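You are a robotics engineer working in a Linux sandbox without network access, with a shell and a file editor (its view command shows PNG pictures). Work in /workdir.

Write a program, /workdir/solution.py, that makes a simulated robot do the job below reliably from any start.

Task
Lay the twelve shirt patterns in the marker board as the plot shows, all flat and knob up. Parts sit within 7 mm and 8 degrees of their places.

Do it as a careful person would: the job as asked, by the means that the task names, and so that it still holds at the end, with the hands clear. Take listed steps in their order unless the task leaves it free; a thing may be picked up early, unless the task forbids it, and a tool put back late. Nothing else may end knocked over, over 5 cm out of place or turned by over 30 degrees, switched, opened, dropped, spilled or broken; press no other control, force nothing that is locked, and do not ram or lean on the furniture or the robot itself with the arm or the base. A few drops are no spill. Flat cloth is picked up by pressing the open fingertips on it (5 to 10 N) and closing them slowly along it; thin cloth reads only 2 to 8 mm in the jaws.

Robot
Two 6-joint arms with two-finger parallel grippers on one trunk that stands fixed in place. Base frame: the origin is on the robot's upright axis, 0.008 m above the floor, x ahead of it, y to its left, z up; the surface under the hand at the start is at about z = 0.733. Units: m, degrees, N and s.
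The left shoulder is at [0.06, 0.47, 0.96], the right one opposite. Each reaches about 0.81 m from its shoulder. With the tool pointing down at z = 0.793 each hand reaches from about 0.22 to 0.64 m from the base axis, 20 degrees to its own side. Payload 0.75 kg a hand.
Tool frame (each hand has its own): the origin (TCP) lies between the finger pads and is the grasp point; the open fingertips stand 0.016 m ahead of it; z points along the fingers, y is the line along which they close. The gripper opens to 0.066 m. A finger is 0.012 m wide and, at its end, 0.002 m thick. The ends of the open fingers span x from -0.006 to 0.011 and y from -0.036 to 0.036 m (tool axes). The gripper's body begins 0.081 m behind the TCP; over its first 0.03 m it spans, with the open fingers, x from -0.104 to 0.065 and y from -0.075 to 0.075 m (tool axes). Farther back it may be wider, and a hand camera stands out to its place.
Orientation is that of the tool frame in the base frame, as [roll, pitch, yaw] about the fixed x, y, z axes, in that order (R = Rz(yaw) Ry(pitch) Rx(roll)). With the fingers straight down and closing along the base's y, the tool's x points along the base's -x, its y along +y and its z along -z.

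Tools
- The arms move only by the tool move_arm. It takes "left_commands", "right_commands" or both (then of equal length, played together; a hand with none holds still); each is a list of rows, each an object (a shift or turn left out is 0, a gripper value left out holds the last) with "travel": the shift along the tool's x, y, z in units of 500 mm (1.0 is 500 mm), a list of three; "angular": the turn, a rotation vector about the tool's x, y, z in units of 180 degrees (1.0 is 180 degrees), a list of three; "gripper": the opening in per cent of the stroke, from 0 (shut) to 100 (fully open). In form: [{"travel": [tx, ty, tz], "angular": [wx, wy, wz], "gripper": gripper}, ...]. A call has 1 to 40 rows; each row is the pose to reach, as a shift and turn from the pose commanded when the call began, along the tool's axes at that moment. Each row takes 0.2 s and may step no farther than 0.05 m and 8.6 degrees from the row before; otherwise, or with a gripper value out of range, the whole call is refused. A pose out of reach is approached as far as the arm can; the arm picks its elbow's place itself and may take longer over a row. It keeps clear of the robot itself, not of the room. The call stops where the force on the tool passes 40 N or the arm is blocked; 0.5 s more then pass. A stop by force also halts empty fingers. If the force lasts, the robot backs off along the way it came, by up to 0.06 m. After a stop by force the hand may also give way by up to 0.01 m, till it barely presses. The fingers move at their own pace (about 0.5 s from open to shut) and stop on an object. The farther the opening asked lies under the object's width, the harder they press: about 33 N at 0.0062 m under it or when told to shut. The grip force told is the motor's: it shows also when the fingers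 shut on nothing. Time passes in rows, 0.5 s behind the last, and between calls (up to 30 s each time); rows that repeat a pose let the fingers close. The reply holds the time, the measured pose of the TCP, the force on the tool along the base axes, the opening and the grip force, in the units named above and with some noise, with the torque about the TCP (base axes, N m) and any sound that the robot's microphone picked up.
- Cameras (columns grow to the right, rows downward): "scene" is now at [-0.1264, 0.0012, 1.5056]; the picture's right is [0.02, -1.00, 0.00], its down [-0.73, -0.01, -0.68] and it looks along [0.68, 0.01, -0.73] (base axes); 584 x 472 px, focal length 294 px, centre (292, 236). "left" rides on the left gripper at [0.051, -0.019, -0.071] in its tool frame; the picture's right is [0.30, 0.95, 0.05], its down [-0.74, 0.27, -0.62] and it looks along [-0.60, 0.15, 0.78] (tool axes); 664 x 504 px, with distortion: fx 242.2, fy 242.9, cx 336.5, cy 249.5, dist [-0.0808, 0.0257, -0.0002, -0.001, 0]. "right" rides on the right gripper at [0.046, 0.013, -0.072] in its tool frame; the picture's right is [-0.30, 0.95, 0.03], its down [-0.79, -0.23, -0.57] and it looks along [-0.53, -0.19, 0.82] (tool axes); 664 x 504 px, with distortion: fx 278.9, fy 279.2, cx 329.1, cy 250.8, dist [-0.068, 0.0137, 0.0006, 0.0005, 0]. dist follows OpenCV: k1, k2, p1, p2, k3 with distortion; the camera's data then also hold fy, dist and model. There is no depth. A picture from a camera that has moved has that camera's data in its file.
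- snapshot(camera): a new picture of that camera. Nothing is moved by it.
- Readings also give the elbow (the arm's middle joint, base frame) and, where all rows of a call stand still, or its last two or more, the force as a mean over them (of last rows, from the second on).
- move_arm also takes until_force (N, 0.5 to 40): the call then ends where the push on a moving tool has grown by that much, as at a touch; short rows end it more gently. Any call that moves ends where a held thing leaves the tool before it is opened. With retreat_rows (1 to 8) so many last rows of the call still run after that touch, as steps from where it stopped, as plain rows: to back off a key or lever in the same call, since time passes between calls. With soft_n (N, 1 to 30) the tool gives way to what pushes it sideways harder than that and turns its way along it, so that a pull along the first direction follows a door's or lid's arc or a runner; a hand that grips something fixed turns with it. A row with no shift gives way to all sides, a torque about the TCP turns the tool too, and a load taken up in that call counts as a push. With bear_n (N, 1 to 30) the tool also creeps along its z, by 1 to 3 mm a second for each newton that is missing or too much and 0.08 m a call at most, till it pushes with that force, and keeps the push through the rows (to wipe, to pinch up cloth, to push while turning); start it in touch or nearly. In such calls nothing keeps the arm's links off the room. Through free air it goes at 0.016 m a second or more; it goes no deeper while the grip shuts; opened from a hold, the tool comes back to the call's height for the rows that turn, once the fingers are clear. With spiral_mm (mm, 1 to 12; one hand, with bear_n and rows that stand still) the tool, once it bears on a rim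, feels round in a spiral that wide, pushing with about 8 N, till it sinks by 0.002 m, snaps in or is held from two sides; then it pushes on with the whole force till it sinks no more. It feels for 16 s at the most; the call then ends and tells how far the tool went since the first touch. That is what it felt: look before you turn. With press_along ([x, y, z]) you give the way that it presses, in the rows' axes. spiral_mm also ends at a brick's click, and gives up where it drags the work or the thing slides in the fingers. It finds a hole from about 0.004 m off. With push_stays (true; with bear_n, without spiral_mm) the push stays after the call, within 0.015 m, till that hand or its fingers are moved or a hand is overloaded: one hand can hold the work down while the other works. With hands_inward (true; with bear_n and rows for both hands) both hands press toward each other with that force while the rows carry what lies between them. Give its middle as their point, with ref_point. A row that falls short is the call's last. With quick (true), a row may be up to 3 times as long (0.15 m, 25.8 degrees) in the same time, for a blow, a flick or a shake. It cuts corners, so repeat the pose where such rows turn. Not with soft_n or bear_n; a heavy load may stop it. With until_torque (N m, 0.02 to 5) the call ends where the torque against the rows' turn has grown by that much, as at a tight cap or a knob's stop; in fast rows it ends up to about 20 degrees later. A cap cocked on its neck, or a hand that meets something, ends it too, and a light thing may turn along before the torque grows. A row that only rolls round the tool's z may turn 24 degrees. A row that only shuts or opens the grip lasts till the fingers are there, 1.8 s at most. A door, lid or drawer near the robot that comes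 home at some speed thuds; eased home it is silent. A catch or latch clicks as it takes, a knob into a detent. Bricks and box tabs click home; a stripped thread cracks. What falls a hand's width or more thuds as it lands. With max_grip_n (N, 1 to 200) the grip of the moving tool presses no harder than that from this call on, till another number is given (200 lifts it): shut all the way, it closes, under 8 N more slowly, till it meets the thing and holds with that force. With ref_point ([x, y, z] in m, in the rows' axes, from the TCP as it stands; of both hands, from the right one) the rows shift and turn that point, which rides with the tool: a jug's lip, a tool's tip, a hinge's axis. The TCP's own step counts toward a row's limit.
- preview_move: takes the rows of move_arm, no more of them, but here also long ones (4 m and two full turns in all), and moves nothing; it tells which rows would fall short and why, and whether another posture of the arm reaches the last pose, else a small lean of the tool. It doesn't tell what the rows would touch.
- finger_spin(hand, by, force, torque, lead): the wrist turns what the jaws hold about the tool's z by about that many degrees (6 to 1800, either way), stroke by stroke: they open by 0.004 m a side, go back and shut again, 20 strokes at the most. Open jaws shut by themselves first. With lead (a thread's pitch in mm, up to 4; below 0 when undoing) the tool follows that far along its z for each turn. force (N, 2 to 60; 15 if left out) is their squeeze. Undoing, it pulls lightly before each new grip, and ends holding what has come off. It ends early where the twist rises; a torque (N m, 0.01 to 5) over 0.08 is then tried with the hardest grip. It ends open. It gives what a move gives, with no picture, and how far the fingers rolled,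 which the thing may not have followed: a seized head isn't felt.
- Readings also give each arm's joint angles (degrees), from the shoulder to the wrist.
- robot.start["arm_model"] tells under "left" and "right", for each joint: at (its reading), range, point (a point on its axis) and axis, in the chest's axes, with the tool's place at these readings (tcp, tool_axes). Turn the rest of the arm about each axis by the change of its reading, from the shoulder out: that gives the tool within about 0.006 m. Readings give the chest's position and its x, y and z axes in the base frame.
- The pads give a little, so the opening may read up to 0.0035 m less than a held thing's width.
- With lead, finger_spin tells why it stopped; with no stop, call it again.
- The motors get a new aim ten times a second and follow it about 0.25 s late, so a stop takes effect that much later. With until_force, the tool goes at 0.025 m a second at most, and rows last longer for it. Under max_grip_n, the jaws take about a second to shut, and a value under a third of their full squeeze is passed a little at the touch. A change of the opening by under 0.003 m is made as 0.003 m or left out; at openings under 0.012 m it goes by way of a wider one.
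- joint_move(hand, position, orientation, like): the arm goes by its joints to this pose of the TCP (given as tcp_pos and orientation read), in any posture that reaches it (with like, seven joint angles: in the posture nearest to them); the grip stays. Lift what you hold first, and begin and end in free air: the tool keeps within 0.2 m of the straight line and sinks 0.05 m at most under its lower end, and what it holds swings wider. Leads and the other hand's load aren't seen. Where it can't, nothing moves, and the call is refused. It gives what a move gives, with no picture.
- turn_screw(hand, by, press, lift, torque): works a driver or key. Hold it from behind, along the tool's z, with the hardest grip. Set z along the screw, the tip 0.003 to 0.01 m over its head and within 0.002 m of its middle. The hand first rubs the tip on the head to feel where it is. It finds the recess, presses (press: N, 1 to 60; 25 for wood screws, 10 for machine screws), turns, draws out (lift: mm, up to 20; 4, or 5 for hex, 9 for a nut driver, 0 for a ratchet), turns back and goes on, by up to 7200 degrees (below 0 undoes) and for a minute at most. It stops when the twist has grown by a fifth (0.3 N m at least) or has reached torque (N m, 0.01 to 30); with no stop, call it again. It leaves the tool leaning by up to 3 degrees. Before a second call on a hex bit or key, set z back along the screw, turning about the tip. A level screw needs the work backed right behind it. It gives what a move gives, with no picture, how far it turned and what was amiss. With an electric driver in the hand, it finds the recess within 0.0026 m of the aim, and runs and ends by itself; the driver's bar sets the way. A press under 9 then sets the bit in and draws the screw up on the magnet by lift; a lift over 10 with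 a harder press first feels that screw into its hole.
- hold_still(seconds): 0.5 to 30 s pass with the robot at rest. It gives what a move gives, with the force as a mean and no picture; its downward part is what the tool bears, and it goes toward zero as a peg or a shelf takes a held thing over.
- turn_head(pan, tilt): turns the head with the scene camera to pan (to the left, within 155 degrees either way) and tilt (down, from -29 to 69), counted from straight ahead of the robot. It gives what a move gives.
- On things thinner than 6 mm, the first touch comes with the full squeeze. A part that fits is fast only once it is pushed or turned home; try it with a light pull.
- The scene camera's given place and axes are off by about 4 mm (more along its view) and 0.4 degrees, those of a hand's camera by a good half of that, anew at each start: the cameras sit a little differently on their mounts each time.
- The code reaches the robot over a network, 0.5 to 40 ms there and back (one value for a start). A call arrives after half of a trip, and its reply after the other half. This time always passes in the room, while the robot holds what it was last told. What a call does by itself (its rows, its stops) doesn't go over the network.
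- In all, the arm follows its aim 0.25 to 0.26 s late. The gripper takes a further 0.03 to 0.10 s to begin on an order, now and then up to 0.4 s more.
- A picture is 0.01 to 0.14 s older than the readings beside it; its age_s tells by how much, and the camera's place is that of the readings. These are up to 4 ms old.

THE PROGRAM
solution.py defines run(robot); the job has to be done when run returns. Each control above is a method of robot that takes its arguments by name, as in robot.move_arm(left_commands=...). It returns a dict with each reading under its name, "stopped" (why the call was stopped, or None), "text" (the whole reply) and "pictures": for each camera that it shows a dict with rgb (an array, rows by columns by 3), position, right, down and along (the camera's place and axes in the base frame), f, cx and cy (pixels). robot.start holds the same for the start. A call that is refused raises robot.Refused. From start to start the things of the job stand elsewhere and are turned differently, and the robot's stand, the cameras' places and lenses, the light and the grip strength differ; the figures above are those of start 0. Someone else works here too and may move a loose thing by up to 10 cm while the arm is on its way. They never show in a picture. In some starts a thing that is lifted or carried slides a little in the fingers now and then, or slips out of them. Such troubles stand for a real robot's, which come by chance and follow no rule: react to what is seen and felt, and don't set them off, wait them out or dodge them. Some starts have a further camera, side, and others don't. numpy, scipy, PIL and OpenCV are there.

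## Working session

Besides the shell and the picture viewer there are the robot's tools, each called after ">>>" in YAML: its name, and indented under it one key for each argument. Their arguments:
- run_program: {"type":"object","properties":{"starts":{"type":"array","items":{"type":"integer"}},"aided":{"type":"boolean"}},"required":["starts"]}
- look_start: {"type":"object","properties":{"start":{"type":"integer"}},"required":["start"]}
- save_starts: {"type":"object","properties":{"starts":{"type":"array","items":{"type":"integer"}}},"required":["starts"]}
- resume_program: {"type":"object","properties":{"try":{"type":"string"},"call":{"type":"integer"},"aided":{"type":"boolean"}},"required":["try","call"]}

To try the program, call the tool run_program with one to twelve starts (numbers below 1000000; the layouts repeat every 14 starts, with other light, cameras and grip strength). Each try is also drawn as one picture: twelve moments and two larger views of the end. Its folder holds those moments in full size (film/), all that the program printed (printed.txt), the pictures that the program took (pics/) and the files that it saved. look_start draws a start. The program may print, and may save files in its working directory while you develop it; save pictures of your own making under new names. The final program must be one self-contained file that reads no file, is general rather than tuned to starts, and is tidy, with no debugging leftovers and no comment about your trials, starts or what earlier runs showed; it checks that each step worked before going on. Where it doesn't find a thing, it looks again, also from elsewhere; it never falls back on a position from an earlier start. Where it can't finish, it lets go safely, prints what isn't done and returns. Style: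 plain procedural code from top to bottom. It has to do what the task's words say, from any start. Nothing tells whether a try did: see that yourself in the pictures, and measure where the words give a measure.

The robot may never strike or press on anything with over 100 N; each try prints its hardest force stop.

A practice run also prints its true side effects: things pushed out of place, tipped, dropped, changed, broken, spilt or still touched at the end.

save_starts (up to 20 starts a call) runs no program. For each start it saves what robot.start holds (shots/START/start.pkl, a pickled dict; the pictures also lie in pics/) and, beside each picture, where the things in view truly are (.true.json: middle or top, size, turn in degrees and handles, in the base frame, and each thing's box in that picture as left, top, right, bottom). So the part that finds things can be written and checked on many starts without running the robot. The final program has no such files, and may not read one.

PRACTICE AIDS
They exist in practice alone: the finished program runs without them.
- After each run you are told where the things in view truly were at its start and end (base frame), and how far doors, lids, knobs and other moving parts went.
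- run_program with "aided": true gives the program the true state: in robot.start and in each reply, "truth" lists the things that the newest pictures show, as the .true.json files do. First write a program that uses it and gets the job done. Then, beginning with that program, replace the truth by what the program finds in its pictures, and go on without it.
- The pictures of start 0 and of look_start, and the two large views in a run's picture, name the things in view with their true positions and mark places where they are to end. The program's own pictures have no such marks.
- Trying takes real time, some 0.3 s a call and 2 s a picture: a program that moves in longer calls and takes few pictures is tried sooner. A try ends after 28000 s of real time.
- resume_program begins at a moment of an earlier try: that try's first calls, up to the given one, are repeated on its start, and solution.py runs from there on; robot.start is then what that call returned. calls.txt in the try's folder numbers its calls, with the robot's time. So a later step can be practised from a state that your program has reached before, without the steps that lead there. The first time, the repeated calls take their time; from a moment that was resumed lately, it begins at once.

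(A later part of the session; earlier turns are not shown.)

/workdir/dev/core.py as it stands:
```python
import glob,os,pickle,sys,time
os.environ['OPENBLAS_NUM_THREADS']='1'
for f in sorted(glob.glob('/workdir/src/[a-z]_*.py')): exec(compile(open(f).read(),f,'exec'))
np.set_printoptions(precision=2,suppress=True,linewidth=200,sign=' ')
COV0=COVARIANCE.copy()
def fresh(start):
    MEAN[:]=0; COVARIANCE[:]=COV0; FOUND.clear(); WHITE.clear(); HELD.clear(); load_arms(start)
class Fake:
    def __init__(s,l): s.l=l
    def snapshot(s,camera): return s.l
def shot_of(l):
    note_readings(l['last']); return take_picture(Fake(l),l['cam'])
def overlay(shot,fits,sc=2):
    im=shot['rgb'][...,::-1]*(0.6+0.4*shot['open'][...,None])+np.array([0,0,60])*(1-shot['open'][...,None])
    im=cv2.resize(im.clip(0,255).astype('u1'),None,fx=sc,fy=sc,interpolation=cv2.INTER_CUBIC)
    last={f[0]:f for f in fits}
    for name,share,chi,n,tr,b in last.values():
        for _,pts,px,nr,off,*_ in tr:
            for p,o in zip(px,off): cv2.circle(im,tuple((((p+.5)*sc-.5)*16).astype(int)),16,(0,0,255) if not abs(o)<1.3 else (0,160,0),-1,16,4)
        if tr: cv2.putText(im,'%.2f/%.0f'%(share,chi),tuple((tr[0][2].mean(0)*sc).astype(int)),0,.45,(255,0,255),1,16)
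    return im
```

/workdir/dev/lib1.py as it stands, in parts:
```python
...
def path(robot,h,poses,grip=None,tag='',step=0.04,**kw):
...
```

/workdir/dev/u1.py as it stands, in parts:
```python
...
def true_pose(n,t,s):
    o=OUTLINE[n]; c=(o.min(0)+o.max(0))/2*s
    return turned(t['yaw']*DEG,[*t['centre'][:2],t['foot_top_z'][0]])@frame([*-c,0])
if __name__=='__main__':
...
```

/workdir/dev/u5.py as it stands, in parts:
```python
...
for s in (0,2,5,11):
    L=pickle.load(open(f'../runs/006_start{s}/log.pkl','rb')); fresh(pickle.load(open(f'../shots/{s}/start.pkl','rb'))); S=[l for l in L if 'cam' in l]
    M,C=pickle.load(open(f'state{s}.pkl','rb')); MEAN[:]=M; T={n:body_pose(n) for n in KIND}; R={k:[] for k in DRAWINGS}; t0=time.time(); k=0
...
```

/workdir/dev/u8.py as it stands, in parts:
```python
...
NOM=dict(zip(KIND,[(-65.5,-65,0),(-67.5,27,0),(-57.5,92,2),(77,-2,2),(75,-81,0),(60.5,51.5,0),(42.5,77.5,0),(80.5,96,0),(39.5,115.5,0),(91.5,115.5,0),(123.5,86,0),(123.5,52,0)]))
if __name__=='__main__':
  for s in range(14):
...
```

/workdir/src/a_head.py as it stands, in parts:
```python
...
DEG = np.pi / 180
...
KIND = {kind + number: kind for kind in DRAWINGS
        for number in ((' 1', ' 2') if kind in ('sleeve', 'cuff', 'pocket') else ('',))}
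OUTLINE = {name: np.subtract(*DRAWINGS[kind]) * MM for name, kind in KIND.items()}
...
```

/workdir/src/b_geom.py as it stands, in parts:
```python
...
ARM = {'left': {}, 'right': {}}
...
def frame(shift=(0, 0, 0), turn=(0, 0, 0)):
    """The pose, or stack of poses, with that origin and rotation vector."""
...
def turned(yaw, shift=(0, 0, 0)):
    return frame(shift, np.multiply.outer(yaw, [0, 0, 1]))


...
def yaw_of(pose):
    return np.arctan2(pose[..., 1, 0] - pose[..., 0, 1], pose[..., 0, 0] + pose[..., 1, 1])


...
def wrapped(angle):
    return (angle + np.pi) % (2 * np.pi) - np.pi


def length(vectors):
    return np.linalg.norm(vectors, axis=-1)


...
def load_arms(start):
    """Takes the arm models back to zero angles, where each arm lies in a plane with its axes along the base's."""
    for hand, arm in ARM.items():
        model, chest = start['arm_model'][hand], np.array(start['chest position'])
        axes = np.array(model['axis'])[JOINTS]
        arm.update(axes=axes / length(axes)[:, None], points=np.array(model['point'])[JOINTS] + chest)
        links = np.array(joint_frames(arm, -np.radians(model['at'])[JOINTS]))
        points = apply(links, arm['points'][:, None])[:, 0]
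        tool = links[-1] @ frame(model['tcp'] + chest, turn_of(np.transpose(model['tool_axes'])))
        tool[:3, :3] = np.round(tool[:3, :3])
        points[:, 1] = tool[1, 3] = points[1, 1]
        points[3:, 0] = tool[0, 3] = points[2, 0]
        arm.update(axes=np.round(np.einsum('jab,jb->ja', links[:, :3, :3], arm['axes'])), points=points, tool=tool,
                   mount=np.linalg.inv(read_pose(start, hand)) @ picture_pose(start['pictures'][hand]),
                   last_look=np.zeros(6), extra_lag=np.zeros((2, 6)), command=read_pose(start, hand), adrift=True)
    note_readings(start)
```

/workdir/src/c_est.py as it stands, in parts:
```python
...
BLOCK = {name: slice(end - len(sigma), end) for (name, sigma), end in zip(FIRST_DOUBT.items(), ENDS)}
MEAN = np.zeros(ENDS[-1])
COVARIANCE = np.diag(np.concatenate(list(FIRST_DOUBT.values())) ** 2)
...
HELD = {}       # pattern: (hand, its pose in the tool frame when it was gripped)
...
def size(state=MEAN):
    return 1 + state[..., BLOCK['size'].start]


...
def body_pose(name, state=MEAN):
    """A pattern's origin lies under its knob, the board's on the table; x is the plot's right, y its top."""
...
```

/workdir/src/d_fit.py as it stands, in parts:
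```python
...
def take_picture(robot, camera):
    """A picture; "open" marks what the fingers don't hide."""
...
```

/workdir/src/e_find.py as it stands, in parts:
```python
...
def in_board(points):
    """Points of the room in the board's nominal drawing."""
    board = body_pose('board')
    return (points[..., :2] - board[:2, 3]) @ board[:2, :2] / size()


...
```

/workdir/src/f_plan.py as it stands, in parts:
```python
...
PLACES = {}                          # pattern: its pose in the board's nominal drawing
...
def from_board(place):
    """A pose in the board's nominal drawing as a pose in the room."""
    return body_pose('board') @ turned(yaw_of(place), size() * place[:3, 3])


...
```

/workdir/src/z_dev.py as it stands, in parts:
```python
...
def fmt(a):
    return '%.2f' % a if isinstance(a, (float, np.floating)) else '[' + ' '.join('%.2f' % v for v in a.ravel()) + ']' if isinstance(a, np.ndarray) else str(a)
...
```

```bash
cd /workdir/dev && cat > lg.py <<'E'
from core import *
def rundir(k):
    return sorted(glob.glob(f'/workdir/runs/*{k}'))[-1]
def load(k):
    d=rundir(k); return d,pickle.load(open(d+'/log.pkl','rb'))
def restore(st):
    MEAN[:]=st['MEAN']
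    if st['COV'] is not None: COVARIANCE[:]=st['COV']
    for k in ('FOUND','HELD','WHITE','PLACES','CARD'): globals()[k].clear(); globals()[k].update(st[k])
    for h in ARM: ARM[h].update(st['ARM'][h])
def picfile(d,E,c):
    S=[e[1] for e in E if e[0]=='call' and e[2]=='snapshot']; e=[e for e in E if e[0]=='call' and e[1]==c][0]
    fs=sorted(f for f in glob.glob(d+'/pics/*.png') if '/000_' not in f); fs.sort(key=lambda f:int(os.path.basename(f).split('_')[0]))
    f=d+'/pics/%03d_%s.png'%(c,e[3]['camera'])
    return (fs[S.index(c)] if len(fs)==len(S) else f),e
def reshot(d,E,c):
    f,e=picfile(d,E,c); cam=e[3]['camera']; restore(e[5])
    return take_picture(Fake({'pictures':{cam:dict(e[4]['pictures'][cam],rgb=cv2.imread(f)[...,::-1])}}),cam)
def true_pose(n,t,s):
    o=OUTLINE[n]; c=(o.min(0)+o.max(0))/2*s
    return turned(t['yaw']*DEG,[*t['centre'][:2],t['centre'][2]-.01*s])@frame([*-c,0])
def truth_of(n,T):
    k=KIND[n].replace('left ','').replace('right ','')+' pattern'; p=body_pose(n); c=[t for t in T or [] if t['name']==k]
    return min(c,key=lambda t:length(t['centre'][:2]-p[:2,3])) if c else None
def show(d,E,calls,out='a.png',cols=2,sc=1.2):
    ims=[]
    for c in calls:
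        shot=reshot(d,E,c); F=[f for e in E if e[0]=='fits' and e[1]==c for f in e[2]]; im=overlay(shot,F,sc); cv2.putText(im,str(c),(5,22),0,.7,(0,255,255),2); ims.append(cv2.resize(im,(int(664*sc),int(504*sc)))[:int(400*sc)])
    while len(ims)%cols: ims.append(ims[0]*0)
    cv2.imwrite(out,np.vstack([np.hstack(ims[i:i+cols]) for i in range(0,len(ims),cols)]))
def listing(E,a=0,b=1e9,v=0):
    for e in E:
        if not a<=e[1]<=b: continue
        if e[0]=='note' and (not e[3] or v>1 or (v and e[2][0]!='miss')): print(e[1],*map(fmt,e[2]))
        if e[0]=='fits' and v: print(e[1],' fits',' '.join('%s:%d/%d'%(f[0][:3]+f[0][-1],f[1]*100,f[2]) for f in e[2]),*['find %s:%d'%(f[0],f[1]*100) for f in e[3] if f[1]])
        if e[0]=='check' and e[3]:
            restore(e[4]); n=e[3]; t=truth_of(n,e[5]); p=body_pose(n); s=''
            if t: q=true_pose(n,t,size()); s='err %s %.1f tilt %d/%.1f'%(fmt((p-q)[:3,3]*1e3),wrapped(yaw_of(p)-yaw_of(q))/DEG,t['tilt'],np.arccos(min(p[2,2],1))/DEG)+' z %s'%t['foot_top_z']
            if n in HELD: s+=' slid %s %s'%(fmt(MEAN[BLOCK[n]][:3]*1e3),fmt(MEAN[BLOCK[n]][3:]/DEG))
            if e[2]=='laid': s+=' off %s %.1f'%(fmt((in_board(p[:3,3])-PLACES[n][:2,3])*1e3),wrapped(yaw_of(p)-yaw_of(from_board(PLACES[n])))/DEG)
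            if v or e[2]!='held': print(e[1],e[2],n,s)
if __name__=='__main__':
    d,E=load(sys.argv[1]); a=sys.argv[2:]
    if a and a[0]=='show': show(d,E,list(map(int,a[1:])))
    else: listing(E,*map(int,a))
E
python3 lg.py 008_start0 0 100 1; ls ../runs/008_start0/pics | grep png | tr '\n' ' '; python3 lg.py 008_start0 show 31 33 36 38
```

```text
4 route 0.02
4  fits boad:86/1
6 route 0.02
6  fits boad:86/6 rigt:90/4
8 route 0.12
8  fits boad:90/0 rigt:95/1
10 route 0.15
10  fits boad:70/0 rigt:82/2
12 route 0.05
12  fits boad:87/1 rigt:92/2
14 route 0.05
14  fits boad:80/0 rigt:91/2
16 route 0.03
16  fits boad:96/0 rigt:93/2
17 route 0.02
19 route 0.04
19  fits boad:87/0 left:93/6
21 route 0.04
21  fits boad:85/0 left:91/1
23 route 0.09
23  fits boad:79/0 left:92/2
25 route 0.03
25  fits boad:87/1 left:93/1
27 route 0.06
27  fits boad:78/0 left:86/1
29 route 0.02
29  fits boad:93/0 left:92/2
31 route 0.08
31  fits  find back:68 find left front:73 find right front:47
33 route 0.03
33  fits boad:94/2 find back:35
34 route 31.63
36 route 26.84
36  fits boad:95/4
38  fits boad:68/18
000_left.png 000_right.png 000_scene.png 004_scene.png 007_right.png 010_right.png 013_right.png 016_right.png 019_right.png 022_right.png 027_left.png 030_left.png 033_left.png 036_left.png 039_left.png 042_left.png 045_left.png 048_left.png 053_right.png 056_right.png 057_scene.png 
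```

View /workdir/dev/a.png

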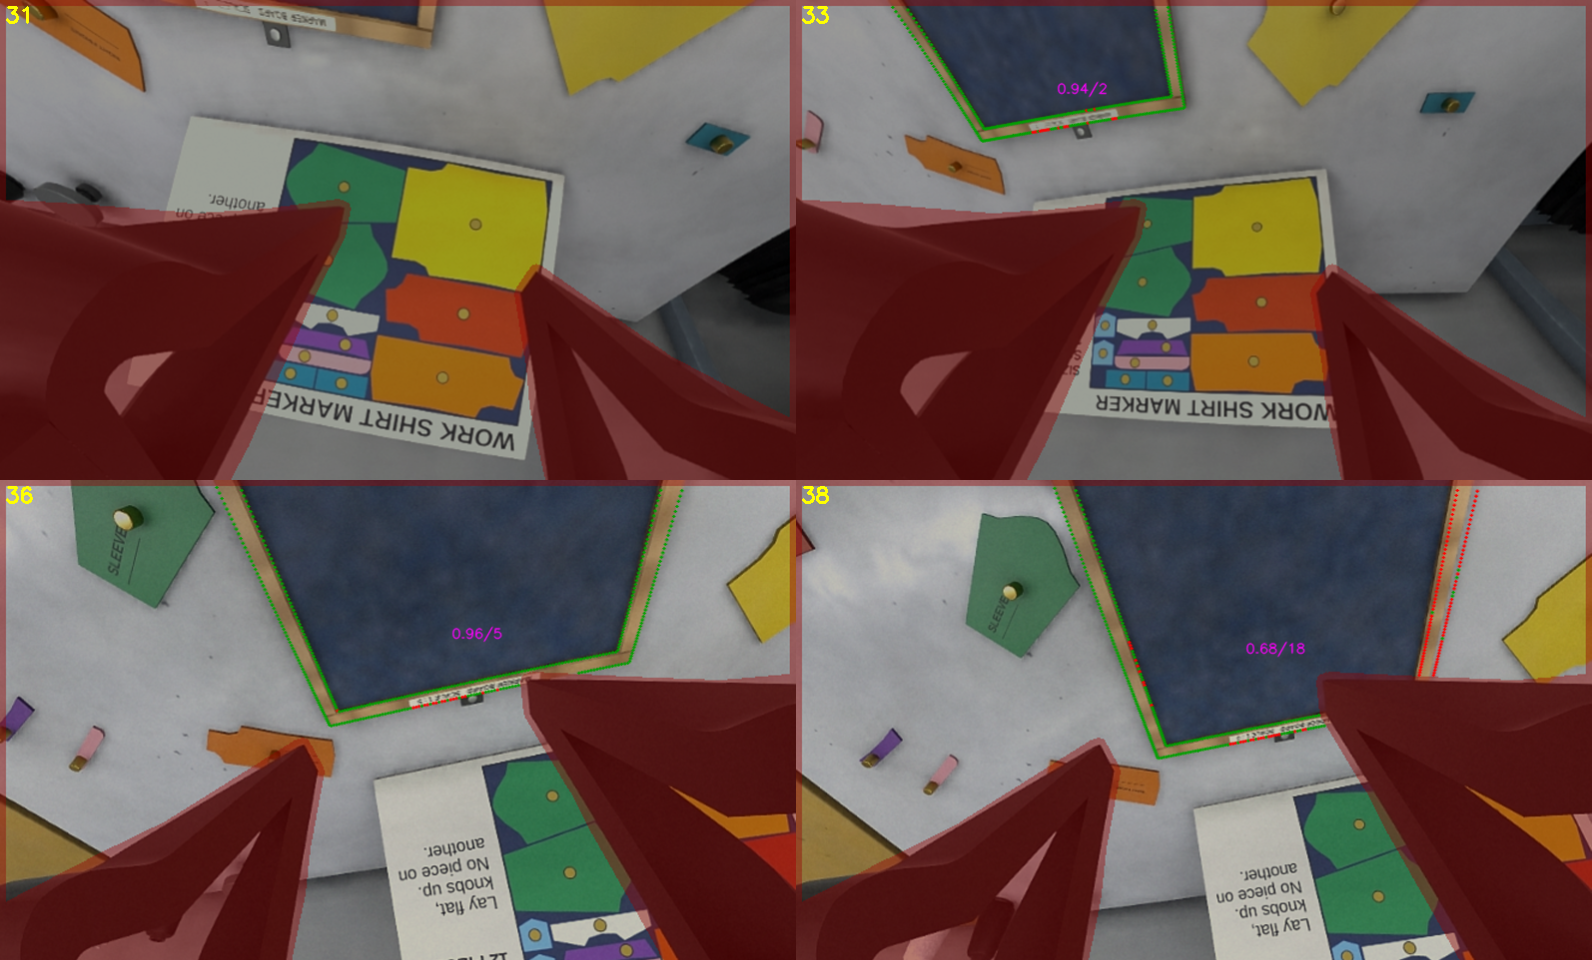

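```bash
cd /workdir && ls && wc -l src/*.py && cat src/a_head.py src/b_geom.py src/c_est.py
```

```text
dev
pics
runs
shots
solution.py
src
start0
   61 src/a_head.py
  143 src/b_geom.py
   96 src/c_est.py
  211 src/d_fit.py
  155 src/e_find.py
  182 src/f_plan.py
  119 src/g_move.py
  248 src/h_job.py
   44 src/z_dev.py
 1259 total
"""Lays the twelve shirt patterns in the marker board as the plot shows.

The arms' readings are too coarse for gaps of 2 mm. So one Kalman filter holds the errors of the arms
and cameras together with the poses of the board and the patterns, and every picture corrects it by
the outlines that it shows. Lengths are in m and angles in radians; a pose is a 4 x 4 matrix.
"""
import cv2
import numpy as np
from scipy import ndimage
from scipy.spatial.transform import Rotation

MM = 0.001
DEG = np.pi / 180
SIDES = {'left': 1, 'right': -1}


def mirrored(half, flip):
    """A symmetric outline from one half of it."""
    other = [(x * flip[0], y * flip[1]) for x, y in half[::-1]]
    return half + [corner for corner in other if corner not in half]


# The parts at nominal size: each plate's outline, counter-clockwise, and the place of its knob, in mm.
FRONT = [(0, 0), (132, 0), (135, 10), (141, 17), (150, 19), (144, 50), (122, 49), (112, 53), (108, 63),
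         (58, 61), (6, 63), (0, 38)]
DRAWINGS = {
    'back': (mirrored([(150, 48), (126, 48), (115, 52), (110, 60), (58, 58), (6, 60), (0, 28)], (1, -1)), (72, 0)),
    'left front': (FRONT, (70, 30)),
    'right front': ([(x, -y) for x, y in FRONT[::-1]], (70, -30)),
    'sleeve': (mirrored([(122, 0), (120, 8), (113, 19), (101, 32), (96, 44), (0, 28)], (1, -1)), (60, 0)),
    'yoke': (mirrored([(46, 0), (46, 15), (19, 24), (13, 17), (0, 15)], (-1, 1)), (0, 7.5)),
    'collar': (mirrored([(37, 0), (44, 17), (20, 15)], (-1, 1)), (-18, 7.5)),
    'collar stand': (mirrored([(46, 0), (46, 8), (43, 12), (38, 14)], (-1, 1)), (20, 7)),
    'cuff': (mirrored([(25, 0), (25, 20)], (-1, 1)), (0, 10)),
    'pocket': (mirrored([(0, 0), (13.5, 6), (13.5, 30)], (-1, 1)), (0, 16)),
}
KIND = {kind + number: kind for kind in DRAWINGS
        for number in ((' 1', ' 2') if kind in ('sleeve', 'cuff', 'pocket') else ('',))}
OUTLINE = {name: np.subtract(*DRAWINGS[kind]) * MM for name, kind in KIND.items()}
PLATE, KNOB_TOP, KNOB_RADIUS = 4 * MM, 20 * MM, 5.5 * MM

# The board: half of its floor, and the heights above the table of floor, inner wall and frame.
SQUARE = np.array([(-1, -1), (1, -1), (1, 1), (-1, 1)])
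BOARD_HALF = np.array([139, 127]) * MM
FLOOR, WALL_TOP, FRAME_TOP, FRAME_WIDTH = 10 * MM, 14.2 * MM, 16.1 * MM, 14 * MM

# Cross-sections of a finger in the tool frame: z, x from and to, y from and to (outward of the opening).
FINGER = np.array([(15.15, -1.7, 8.2, -0.3, 1.3), (-10, -10.3, 12.5, 2, 12.1), (-22, -14, 14, 2, 20),
                   (-30, -15, 15, 2, 33), (-45, -17, 20, 2, 36), (-75, -20, 22, 3, 36)]) * MM

# Hue (degrees), saturation and brightness (the table's is 1), each from and to.
COLOURS = {
    'back': (30, 75, 0.35, 1, 0.4, 9), 'left front': (-30, 16, 0.3, 1, 0.3, 9),
    'right front': (4, 38, 0.46, 1, 0.4, 9), 'sleeve': (95, 168, 0.18, 1, 0.25, 9),
    'yoke': (0, 360, 0, 0.22, 0.5, 9), 'collar': (240, 300, 0.2, 1, 0.3, 9),
    'collar stand': (-55, 12, 0.13, 0.58, 0.35, 9), 'cuff': (158, 206, 0.3, 1, 0.22, 9),
    'pocket': (190, 230, 0.25, 1, 0.55, 9), 'floor': (200, 250, 0.17, 1, 0.15, 0.85),
    'wood': (10, 60, 0.17, 0.6, 0.4, 9), 'brass': (22, 75, 0.28, 1, 0.25, 9), 'finger': (0, 360, 0, 1, 0, 0.6),
}
GREY = 150  # pictures are balanced so that the table has this value


# ---------------------------------------------------------------- geometry and kinematics

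ARM = {'left': {}, 'right': {}}
JOINTS = [0, 1, 3, 4, 5, 6]


def frame(shift=(0, 0, 0), turn=(0, 0, 0)):
    """The pose, or stack of poses, with that origin and rotation vector."""
    shift, turn = np.broadcast_arrays(np.asarray(shift, float), np.asarray(turn, float))
    pose = np.tile(np.eye(4), shift.shape[:-1] + (1, 1))
    pose[..., :3, :3] = Rotation.from_rotvec(turn.reshape(-1, 3).copy()).as_matrix().reshape(turn.shape + (3,))
    pose[..., :3, 3] = shift
    return pose


def turned(yaw, shift=(0, 0, 0)):
    return frame(shift, np.multiply.outer(yaw, [0, 0, 1]))


def raised(pose, height):
    return frame((0, 0, height)) @ pose


def yaw_of(pose):
    return np.arctan2(pose[..., 1, 0] - pose[..., 0, 1], pose[..., 0, 0] + pose[..., 1, 1])


def turn_of(pose):
    return Rotation.from_matrix(pose[:3, :3]).as_rotvec()


def wrapped(angle):
    return (angle + np.pi) % (2 * np.pi) - np.pi


def length(vectors):
    return np.linalg.norm(vectors, axis=-1)


def apply(pose, points):
    return points @ np.swapaxes(pose[..., :3, :3], -1, -2) + pose[..., None, :3, 3]


def at_height(points, z):
    return np.concatenate([points, np.full(points.shape[:-1] + (1,), z)], -1)


def grid(xs, ys):
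    return np.stack(np.meshgrid(xs, ys), -1)


def table_grid(spacing):
    """Points over all of the table that the arms can reach."""
    return grid(np.arange(0.12, 0.86, spacing), np.arange(-0.74, 0.74, spacing))


def along(corners, spacing):
    """Points spread over the sides of a closed outline, and the direction of the side at each."""
    sides = np.roll(corners, -1, 0) - corners
    counts = np.ceil(length(sides) / spacing).astype(int)
    side = np.repeat(np.arange(len(corners)), counts)
    share = np.concatenate([(np.arange(count) + 0.5) / count for count in counts])
    return corners[side] + share[:, None] * sides[side], sides[side] / length(sides[side])[:, None]


def joint_frames(arm, angles):
    """How each link has moved from where it is with all joints at zero."""
    frames = [np.eye(4)]
    for axis, point, angle in zip(arm['axes'], arm['points'], np.moveaxis(angles, -1, 0)):
        joint = frame(point, np.multiply.outer(angle, axis))
        joint[..., :3, 3] -= joint[..., :3, :3] @ point
        frames.append(frames[-1] @ joint)
    return frames[1:]


def forward(hand, angles):
    return joint_frames(ARM[hand], angles)[-1] @ ARM[hand]['tool']


def inverse(hand, pose):
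    """Joint angles for a tool pose, elbow up. Beyond reach the arm comes out straight."""
    arm = ARM[hand]
    shoulder, elbow, wrist = arm['points'][[1, 2, 4]]
    upper, fore = length(elbow - shoulder), length(wrist - elbow)
    crank = np.arctan2(*(elbow - shoulder)[[0, 2]])
    hand_frame = pose @ np.linalg.inv(arm['tool'])
    x, y, z = np.moveaxis(apply(hand_frame, wrist[None])[..., 0, :] - shoulder, -1, 0)
    bend = np.arccos(np.clip((x * x + y * y + z * z - upper ** 2 - fore ** 2) / (2 * upper * fore), -1, 1))
    heading = np.arctan2(y, x)
    slope = np.arctan2(np.hypot(x, y), z) - np.arctan2(fore * np.sin(bend), upper + fore * np.cos(bend))
    rest = frame(turn=np.multiply.outer(-slope - bend, [0, 1, 0])) @ turned(-heading) @ hand_frame
    angles = [heading, slope - crank, bend + crank, np.arctan2(rest[..., 1, 2], rest[..., 0, 2]),
              np.arccos(np.clip(rest[..., 2, 2], -1, 1)), np.arctan2(rest[..., 2, 1], -rest[..., 2, 0])]
    return np.stack(angles, -1) * arm['axes'].sum(1)


def gravity_torque(hand, angles):
    """What the weight of upper arm, forearm and gripper puts on each joint, in N m."""
    arm = ARM[hand]
    links = np.array(joint_frames(arm, angles))
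    points = apply(links, arm['points'][:, None])[:, 0]
    axes = np.einsum('jab,jb->ja', links[:, :3, :3], arm['axes'])
    gripper = (links[-1] @ arm['tool'] @ [-0.01, 0, -0.11, 1])[:3]
    torque = np.zeros(6)
    for mass, centre, count in (0.8, points[1:3].mean(0), 2), (0.7, points[[2, 4]].mean(0), 4), (0.9, gripper, 6):
        torque[:count] += np.sum(np.cross(centre - points, [0, 0, -9.81 * mass]) * axes, 1)[:count]
    return torque


def read_pose(reply, hand):
    turn = Rotation.from_euler('xyz', reply[hand + '_orientation'], degrees=True).as_rotvec()
    return frame(reply[hand + '_tcp_pos'], turn)


def picture_pose(picture):
    axes = np.transpose([picture['right'], picture['down'], picture['along']])
    return frame(picture['position'], turn_of(axes))


def note_readings(reply):
    for hand, arm in ARM.items():
        arm['angles'] = inverse(hand, read_pose(reply, hand))
        arm['width'] = reply[hand + '_width']


def load_arms(start):
    """Takes the arm models back to zero angles, where each arm lies in a plane with its axes along the base's."""
    for hand, arm in ARM.items():
        model, chest = start['arm_model'][hand], np.array(start['chest position'])
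        axes = np.array(model['axis'])[JOINTS]
        arm.update(axes=axes / length(axes)[:, None], points=np.array(model['point'])[JOINTS] + chest)
        links = np.array(joint_frames(arm, -np.radians(model['at'])[JOINTS]))
        points = apply(links, arm['points'][:, None])[:, 0]
        tool = links[-1] @ frame(model['tcp'] + chest, turn_of(np.transpose(model['tool_axes'])))
        tool[:3, :3] = np.round(tool[:3, :3])
        points[:, 1] = tool[1, 3] = points[1, 1]
        points[3:, 0] = tool[0, 3] = points[2, 0]
        arm.update(axes=np.round(np.einsum('jab,jb->ja', links[:, :3, :3], arm['axes'])), points=points, tool=tool,
                   mount=np.linalg.inv(read_pose(start, hand)) @ picture_pose(start['pictures'][hand]),
                   last_look=np.zeros(6), extra_lag=np.zeros((2, 6)), command=read_pose(start, hand), adrift=True)
    note_readings(start)


# ---------------------------------------------------------------- the estimate

# Its blocks, with their first uncertainty. A joint's reading is off by an offset, by a share of its angle
# and by bending under load; "stray" is what these leave unexplained near the present posture.
FIRST_DOUBT = {'table': [0.02], 'size': [0.05], 'edge bias': [0.3, 0.7],
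               'scene camera': [0.005, 0.005, 0.01] + [0.6 * DEG] * 3}
for side in SIDES:
    FIRST_DOUBT[side + ' offset'] = np.array([1, 1, 1.5, 3, 3, 3]) * DEG
    FIRST_DOUBT[side + ' gain'] = [0.008] * 6
    FIRST_DOUBT[side + ' flex'] = np.array([0, 0.1, 0.15, 0.4, 0.4, 0]) * DEG
    FIRST_DOUBT[side + ' stray'] = [0.7 * MM] * 3 + [0.2 * DEG] * 3
    FIRST_DOUBT[side + ' camera'] = [0.002, 0.002, 0.004] + [0.2 * DEG] * 3
for body in ['board', *KIND]:
    FIRST_DOUBT[body] = [0.01, 0.01, 0, 0, 0, 3 * DEG]
ENDS = np.cumsum([len(sigma) for sigma in FIRST_DOUBT.values()])
BLOCK = {name: slice(end - len(sigma), end) for (name, sigma), end in zip(FIRST_DOUBT.items(), ENDS)}
MEAN = np.zeros(ENDS[-1])
COVARIANCE = np.diag(np.concatenate(list(FIRST_DOUBT.values())) ** 2)
FOUND = set()   # the patterns whose whereabouts are known
HELD = {}       # pattern: (hand, its pose in the tool frame when it was gripped)


def doubt(shift, yaw, height=0, tilt=0):
    """The uncertainty of a body's pose, from mm and degrees."""
    return np.array([shift * MM, shift * MM, height * MM, tilt * DEG, tilt * DEG, yaw * DEG])


def loosen(name, sigma, keep=1.0):
    """Makes a block less certain, and keeps only that share of what was known of it."""
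    block = BLOCK[name]
    MEAN[block] *= keep
    COVARIANCE[block, :] *= keep
    COVARIANCE[:, block] *= keep
    COVARIANCE[block, block] += np.diag(np.square(sigma))


def restart(name, mean, sigma):
    loosen(name, sigma, keep=0)
    MEAN[BLOCK[name]] = mean


def size(state=MEAN):
    return 1 + state[..., BLOCK['size'].start]


def table(state=MEAN):
    return 0.733 + state[..., BLOCK['table'].start]


def block_frame(name, state):
    values = state[..., BLOCK[name]]
    return frame(values[..., :3], values[..., 3:] * [1, 1, 0]) @ turned(values[..., 5])


def joint_error(hand, angles, state=MEAN):
    return (state[..., BLOCK[hand + ' offset']] + state[..., BLOCK[hand + ' gain']] * angles
            + state[..., BLOCK[hand + ' flex']] * gravity_torque(hand, angles))


def tool_pose(hand, state=MEAN):
    """Where the tool truly is."""
    angles = ARM[hand]['angles']
    return forward(hand, angles + joint_error(hand, angles, state)) @ block_frame(hand + ' stray', state)


def body_pose(name, state=MEAN):
    """A pattern's origin lies under its knob, the board's on the table; x is the plot's right, y its top."""
    if name in ARM:
        return tool_pose(name, state)
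    pose = block_frame(name, state)
    if name in HELD:
        hand, grip = HELD[name]
        return tool_pose(hand, state) @ grip @ pose
    pose[..., 2, 3] = table(state) + size(state) * pose[..., 2, 3]
    return pose


def set_pose(name, pose, sigma):
    yaw = yaw_of(pose)
    restart(name, [*pose[:2, 3], (pose[2, 3] - table()) / size(), *turn_of(pose @ turned(-yaw))[:2], yaw], sigma)


def camera_pose(shot, state=MEAN):
    camera = shot['camera']
    given = tool_pose(camera, state) @ ARM[camera]['mount'] if camera in ARM else picture_pose(shot)
    return given @ block_frame(camera + ' camera', state)


def body_to_camera(shot, name, state=MEAN):
    """Takes points of a body's nominal drawing to the camera's frame."""
    view = np.linalg.inv(camera_pose(shot, state)) @ body_pose(name, state)
    if name not in ARM:
        view[..., :3, :3] *= np.asarray(size(state))[..., None, None]
    return view
```

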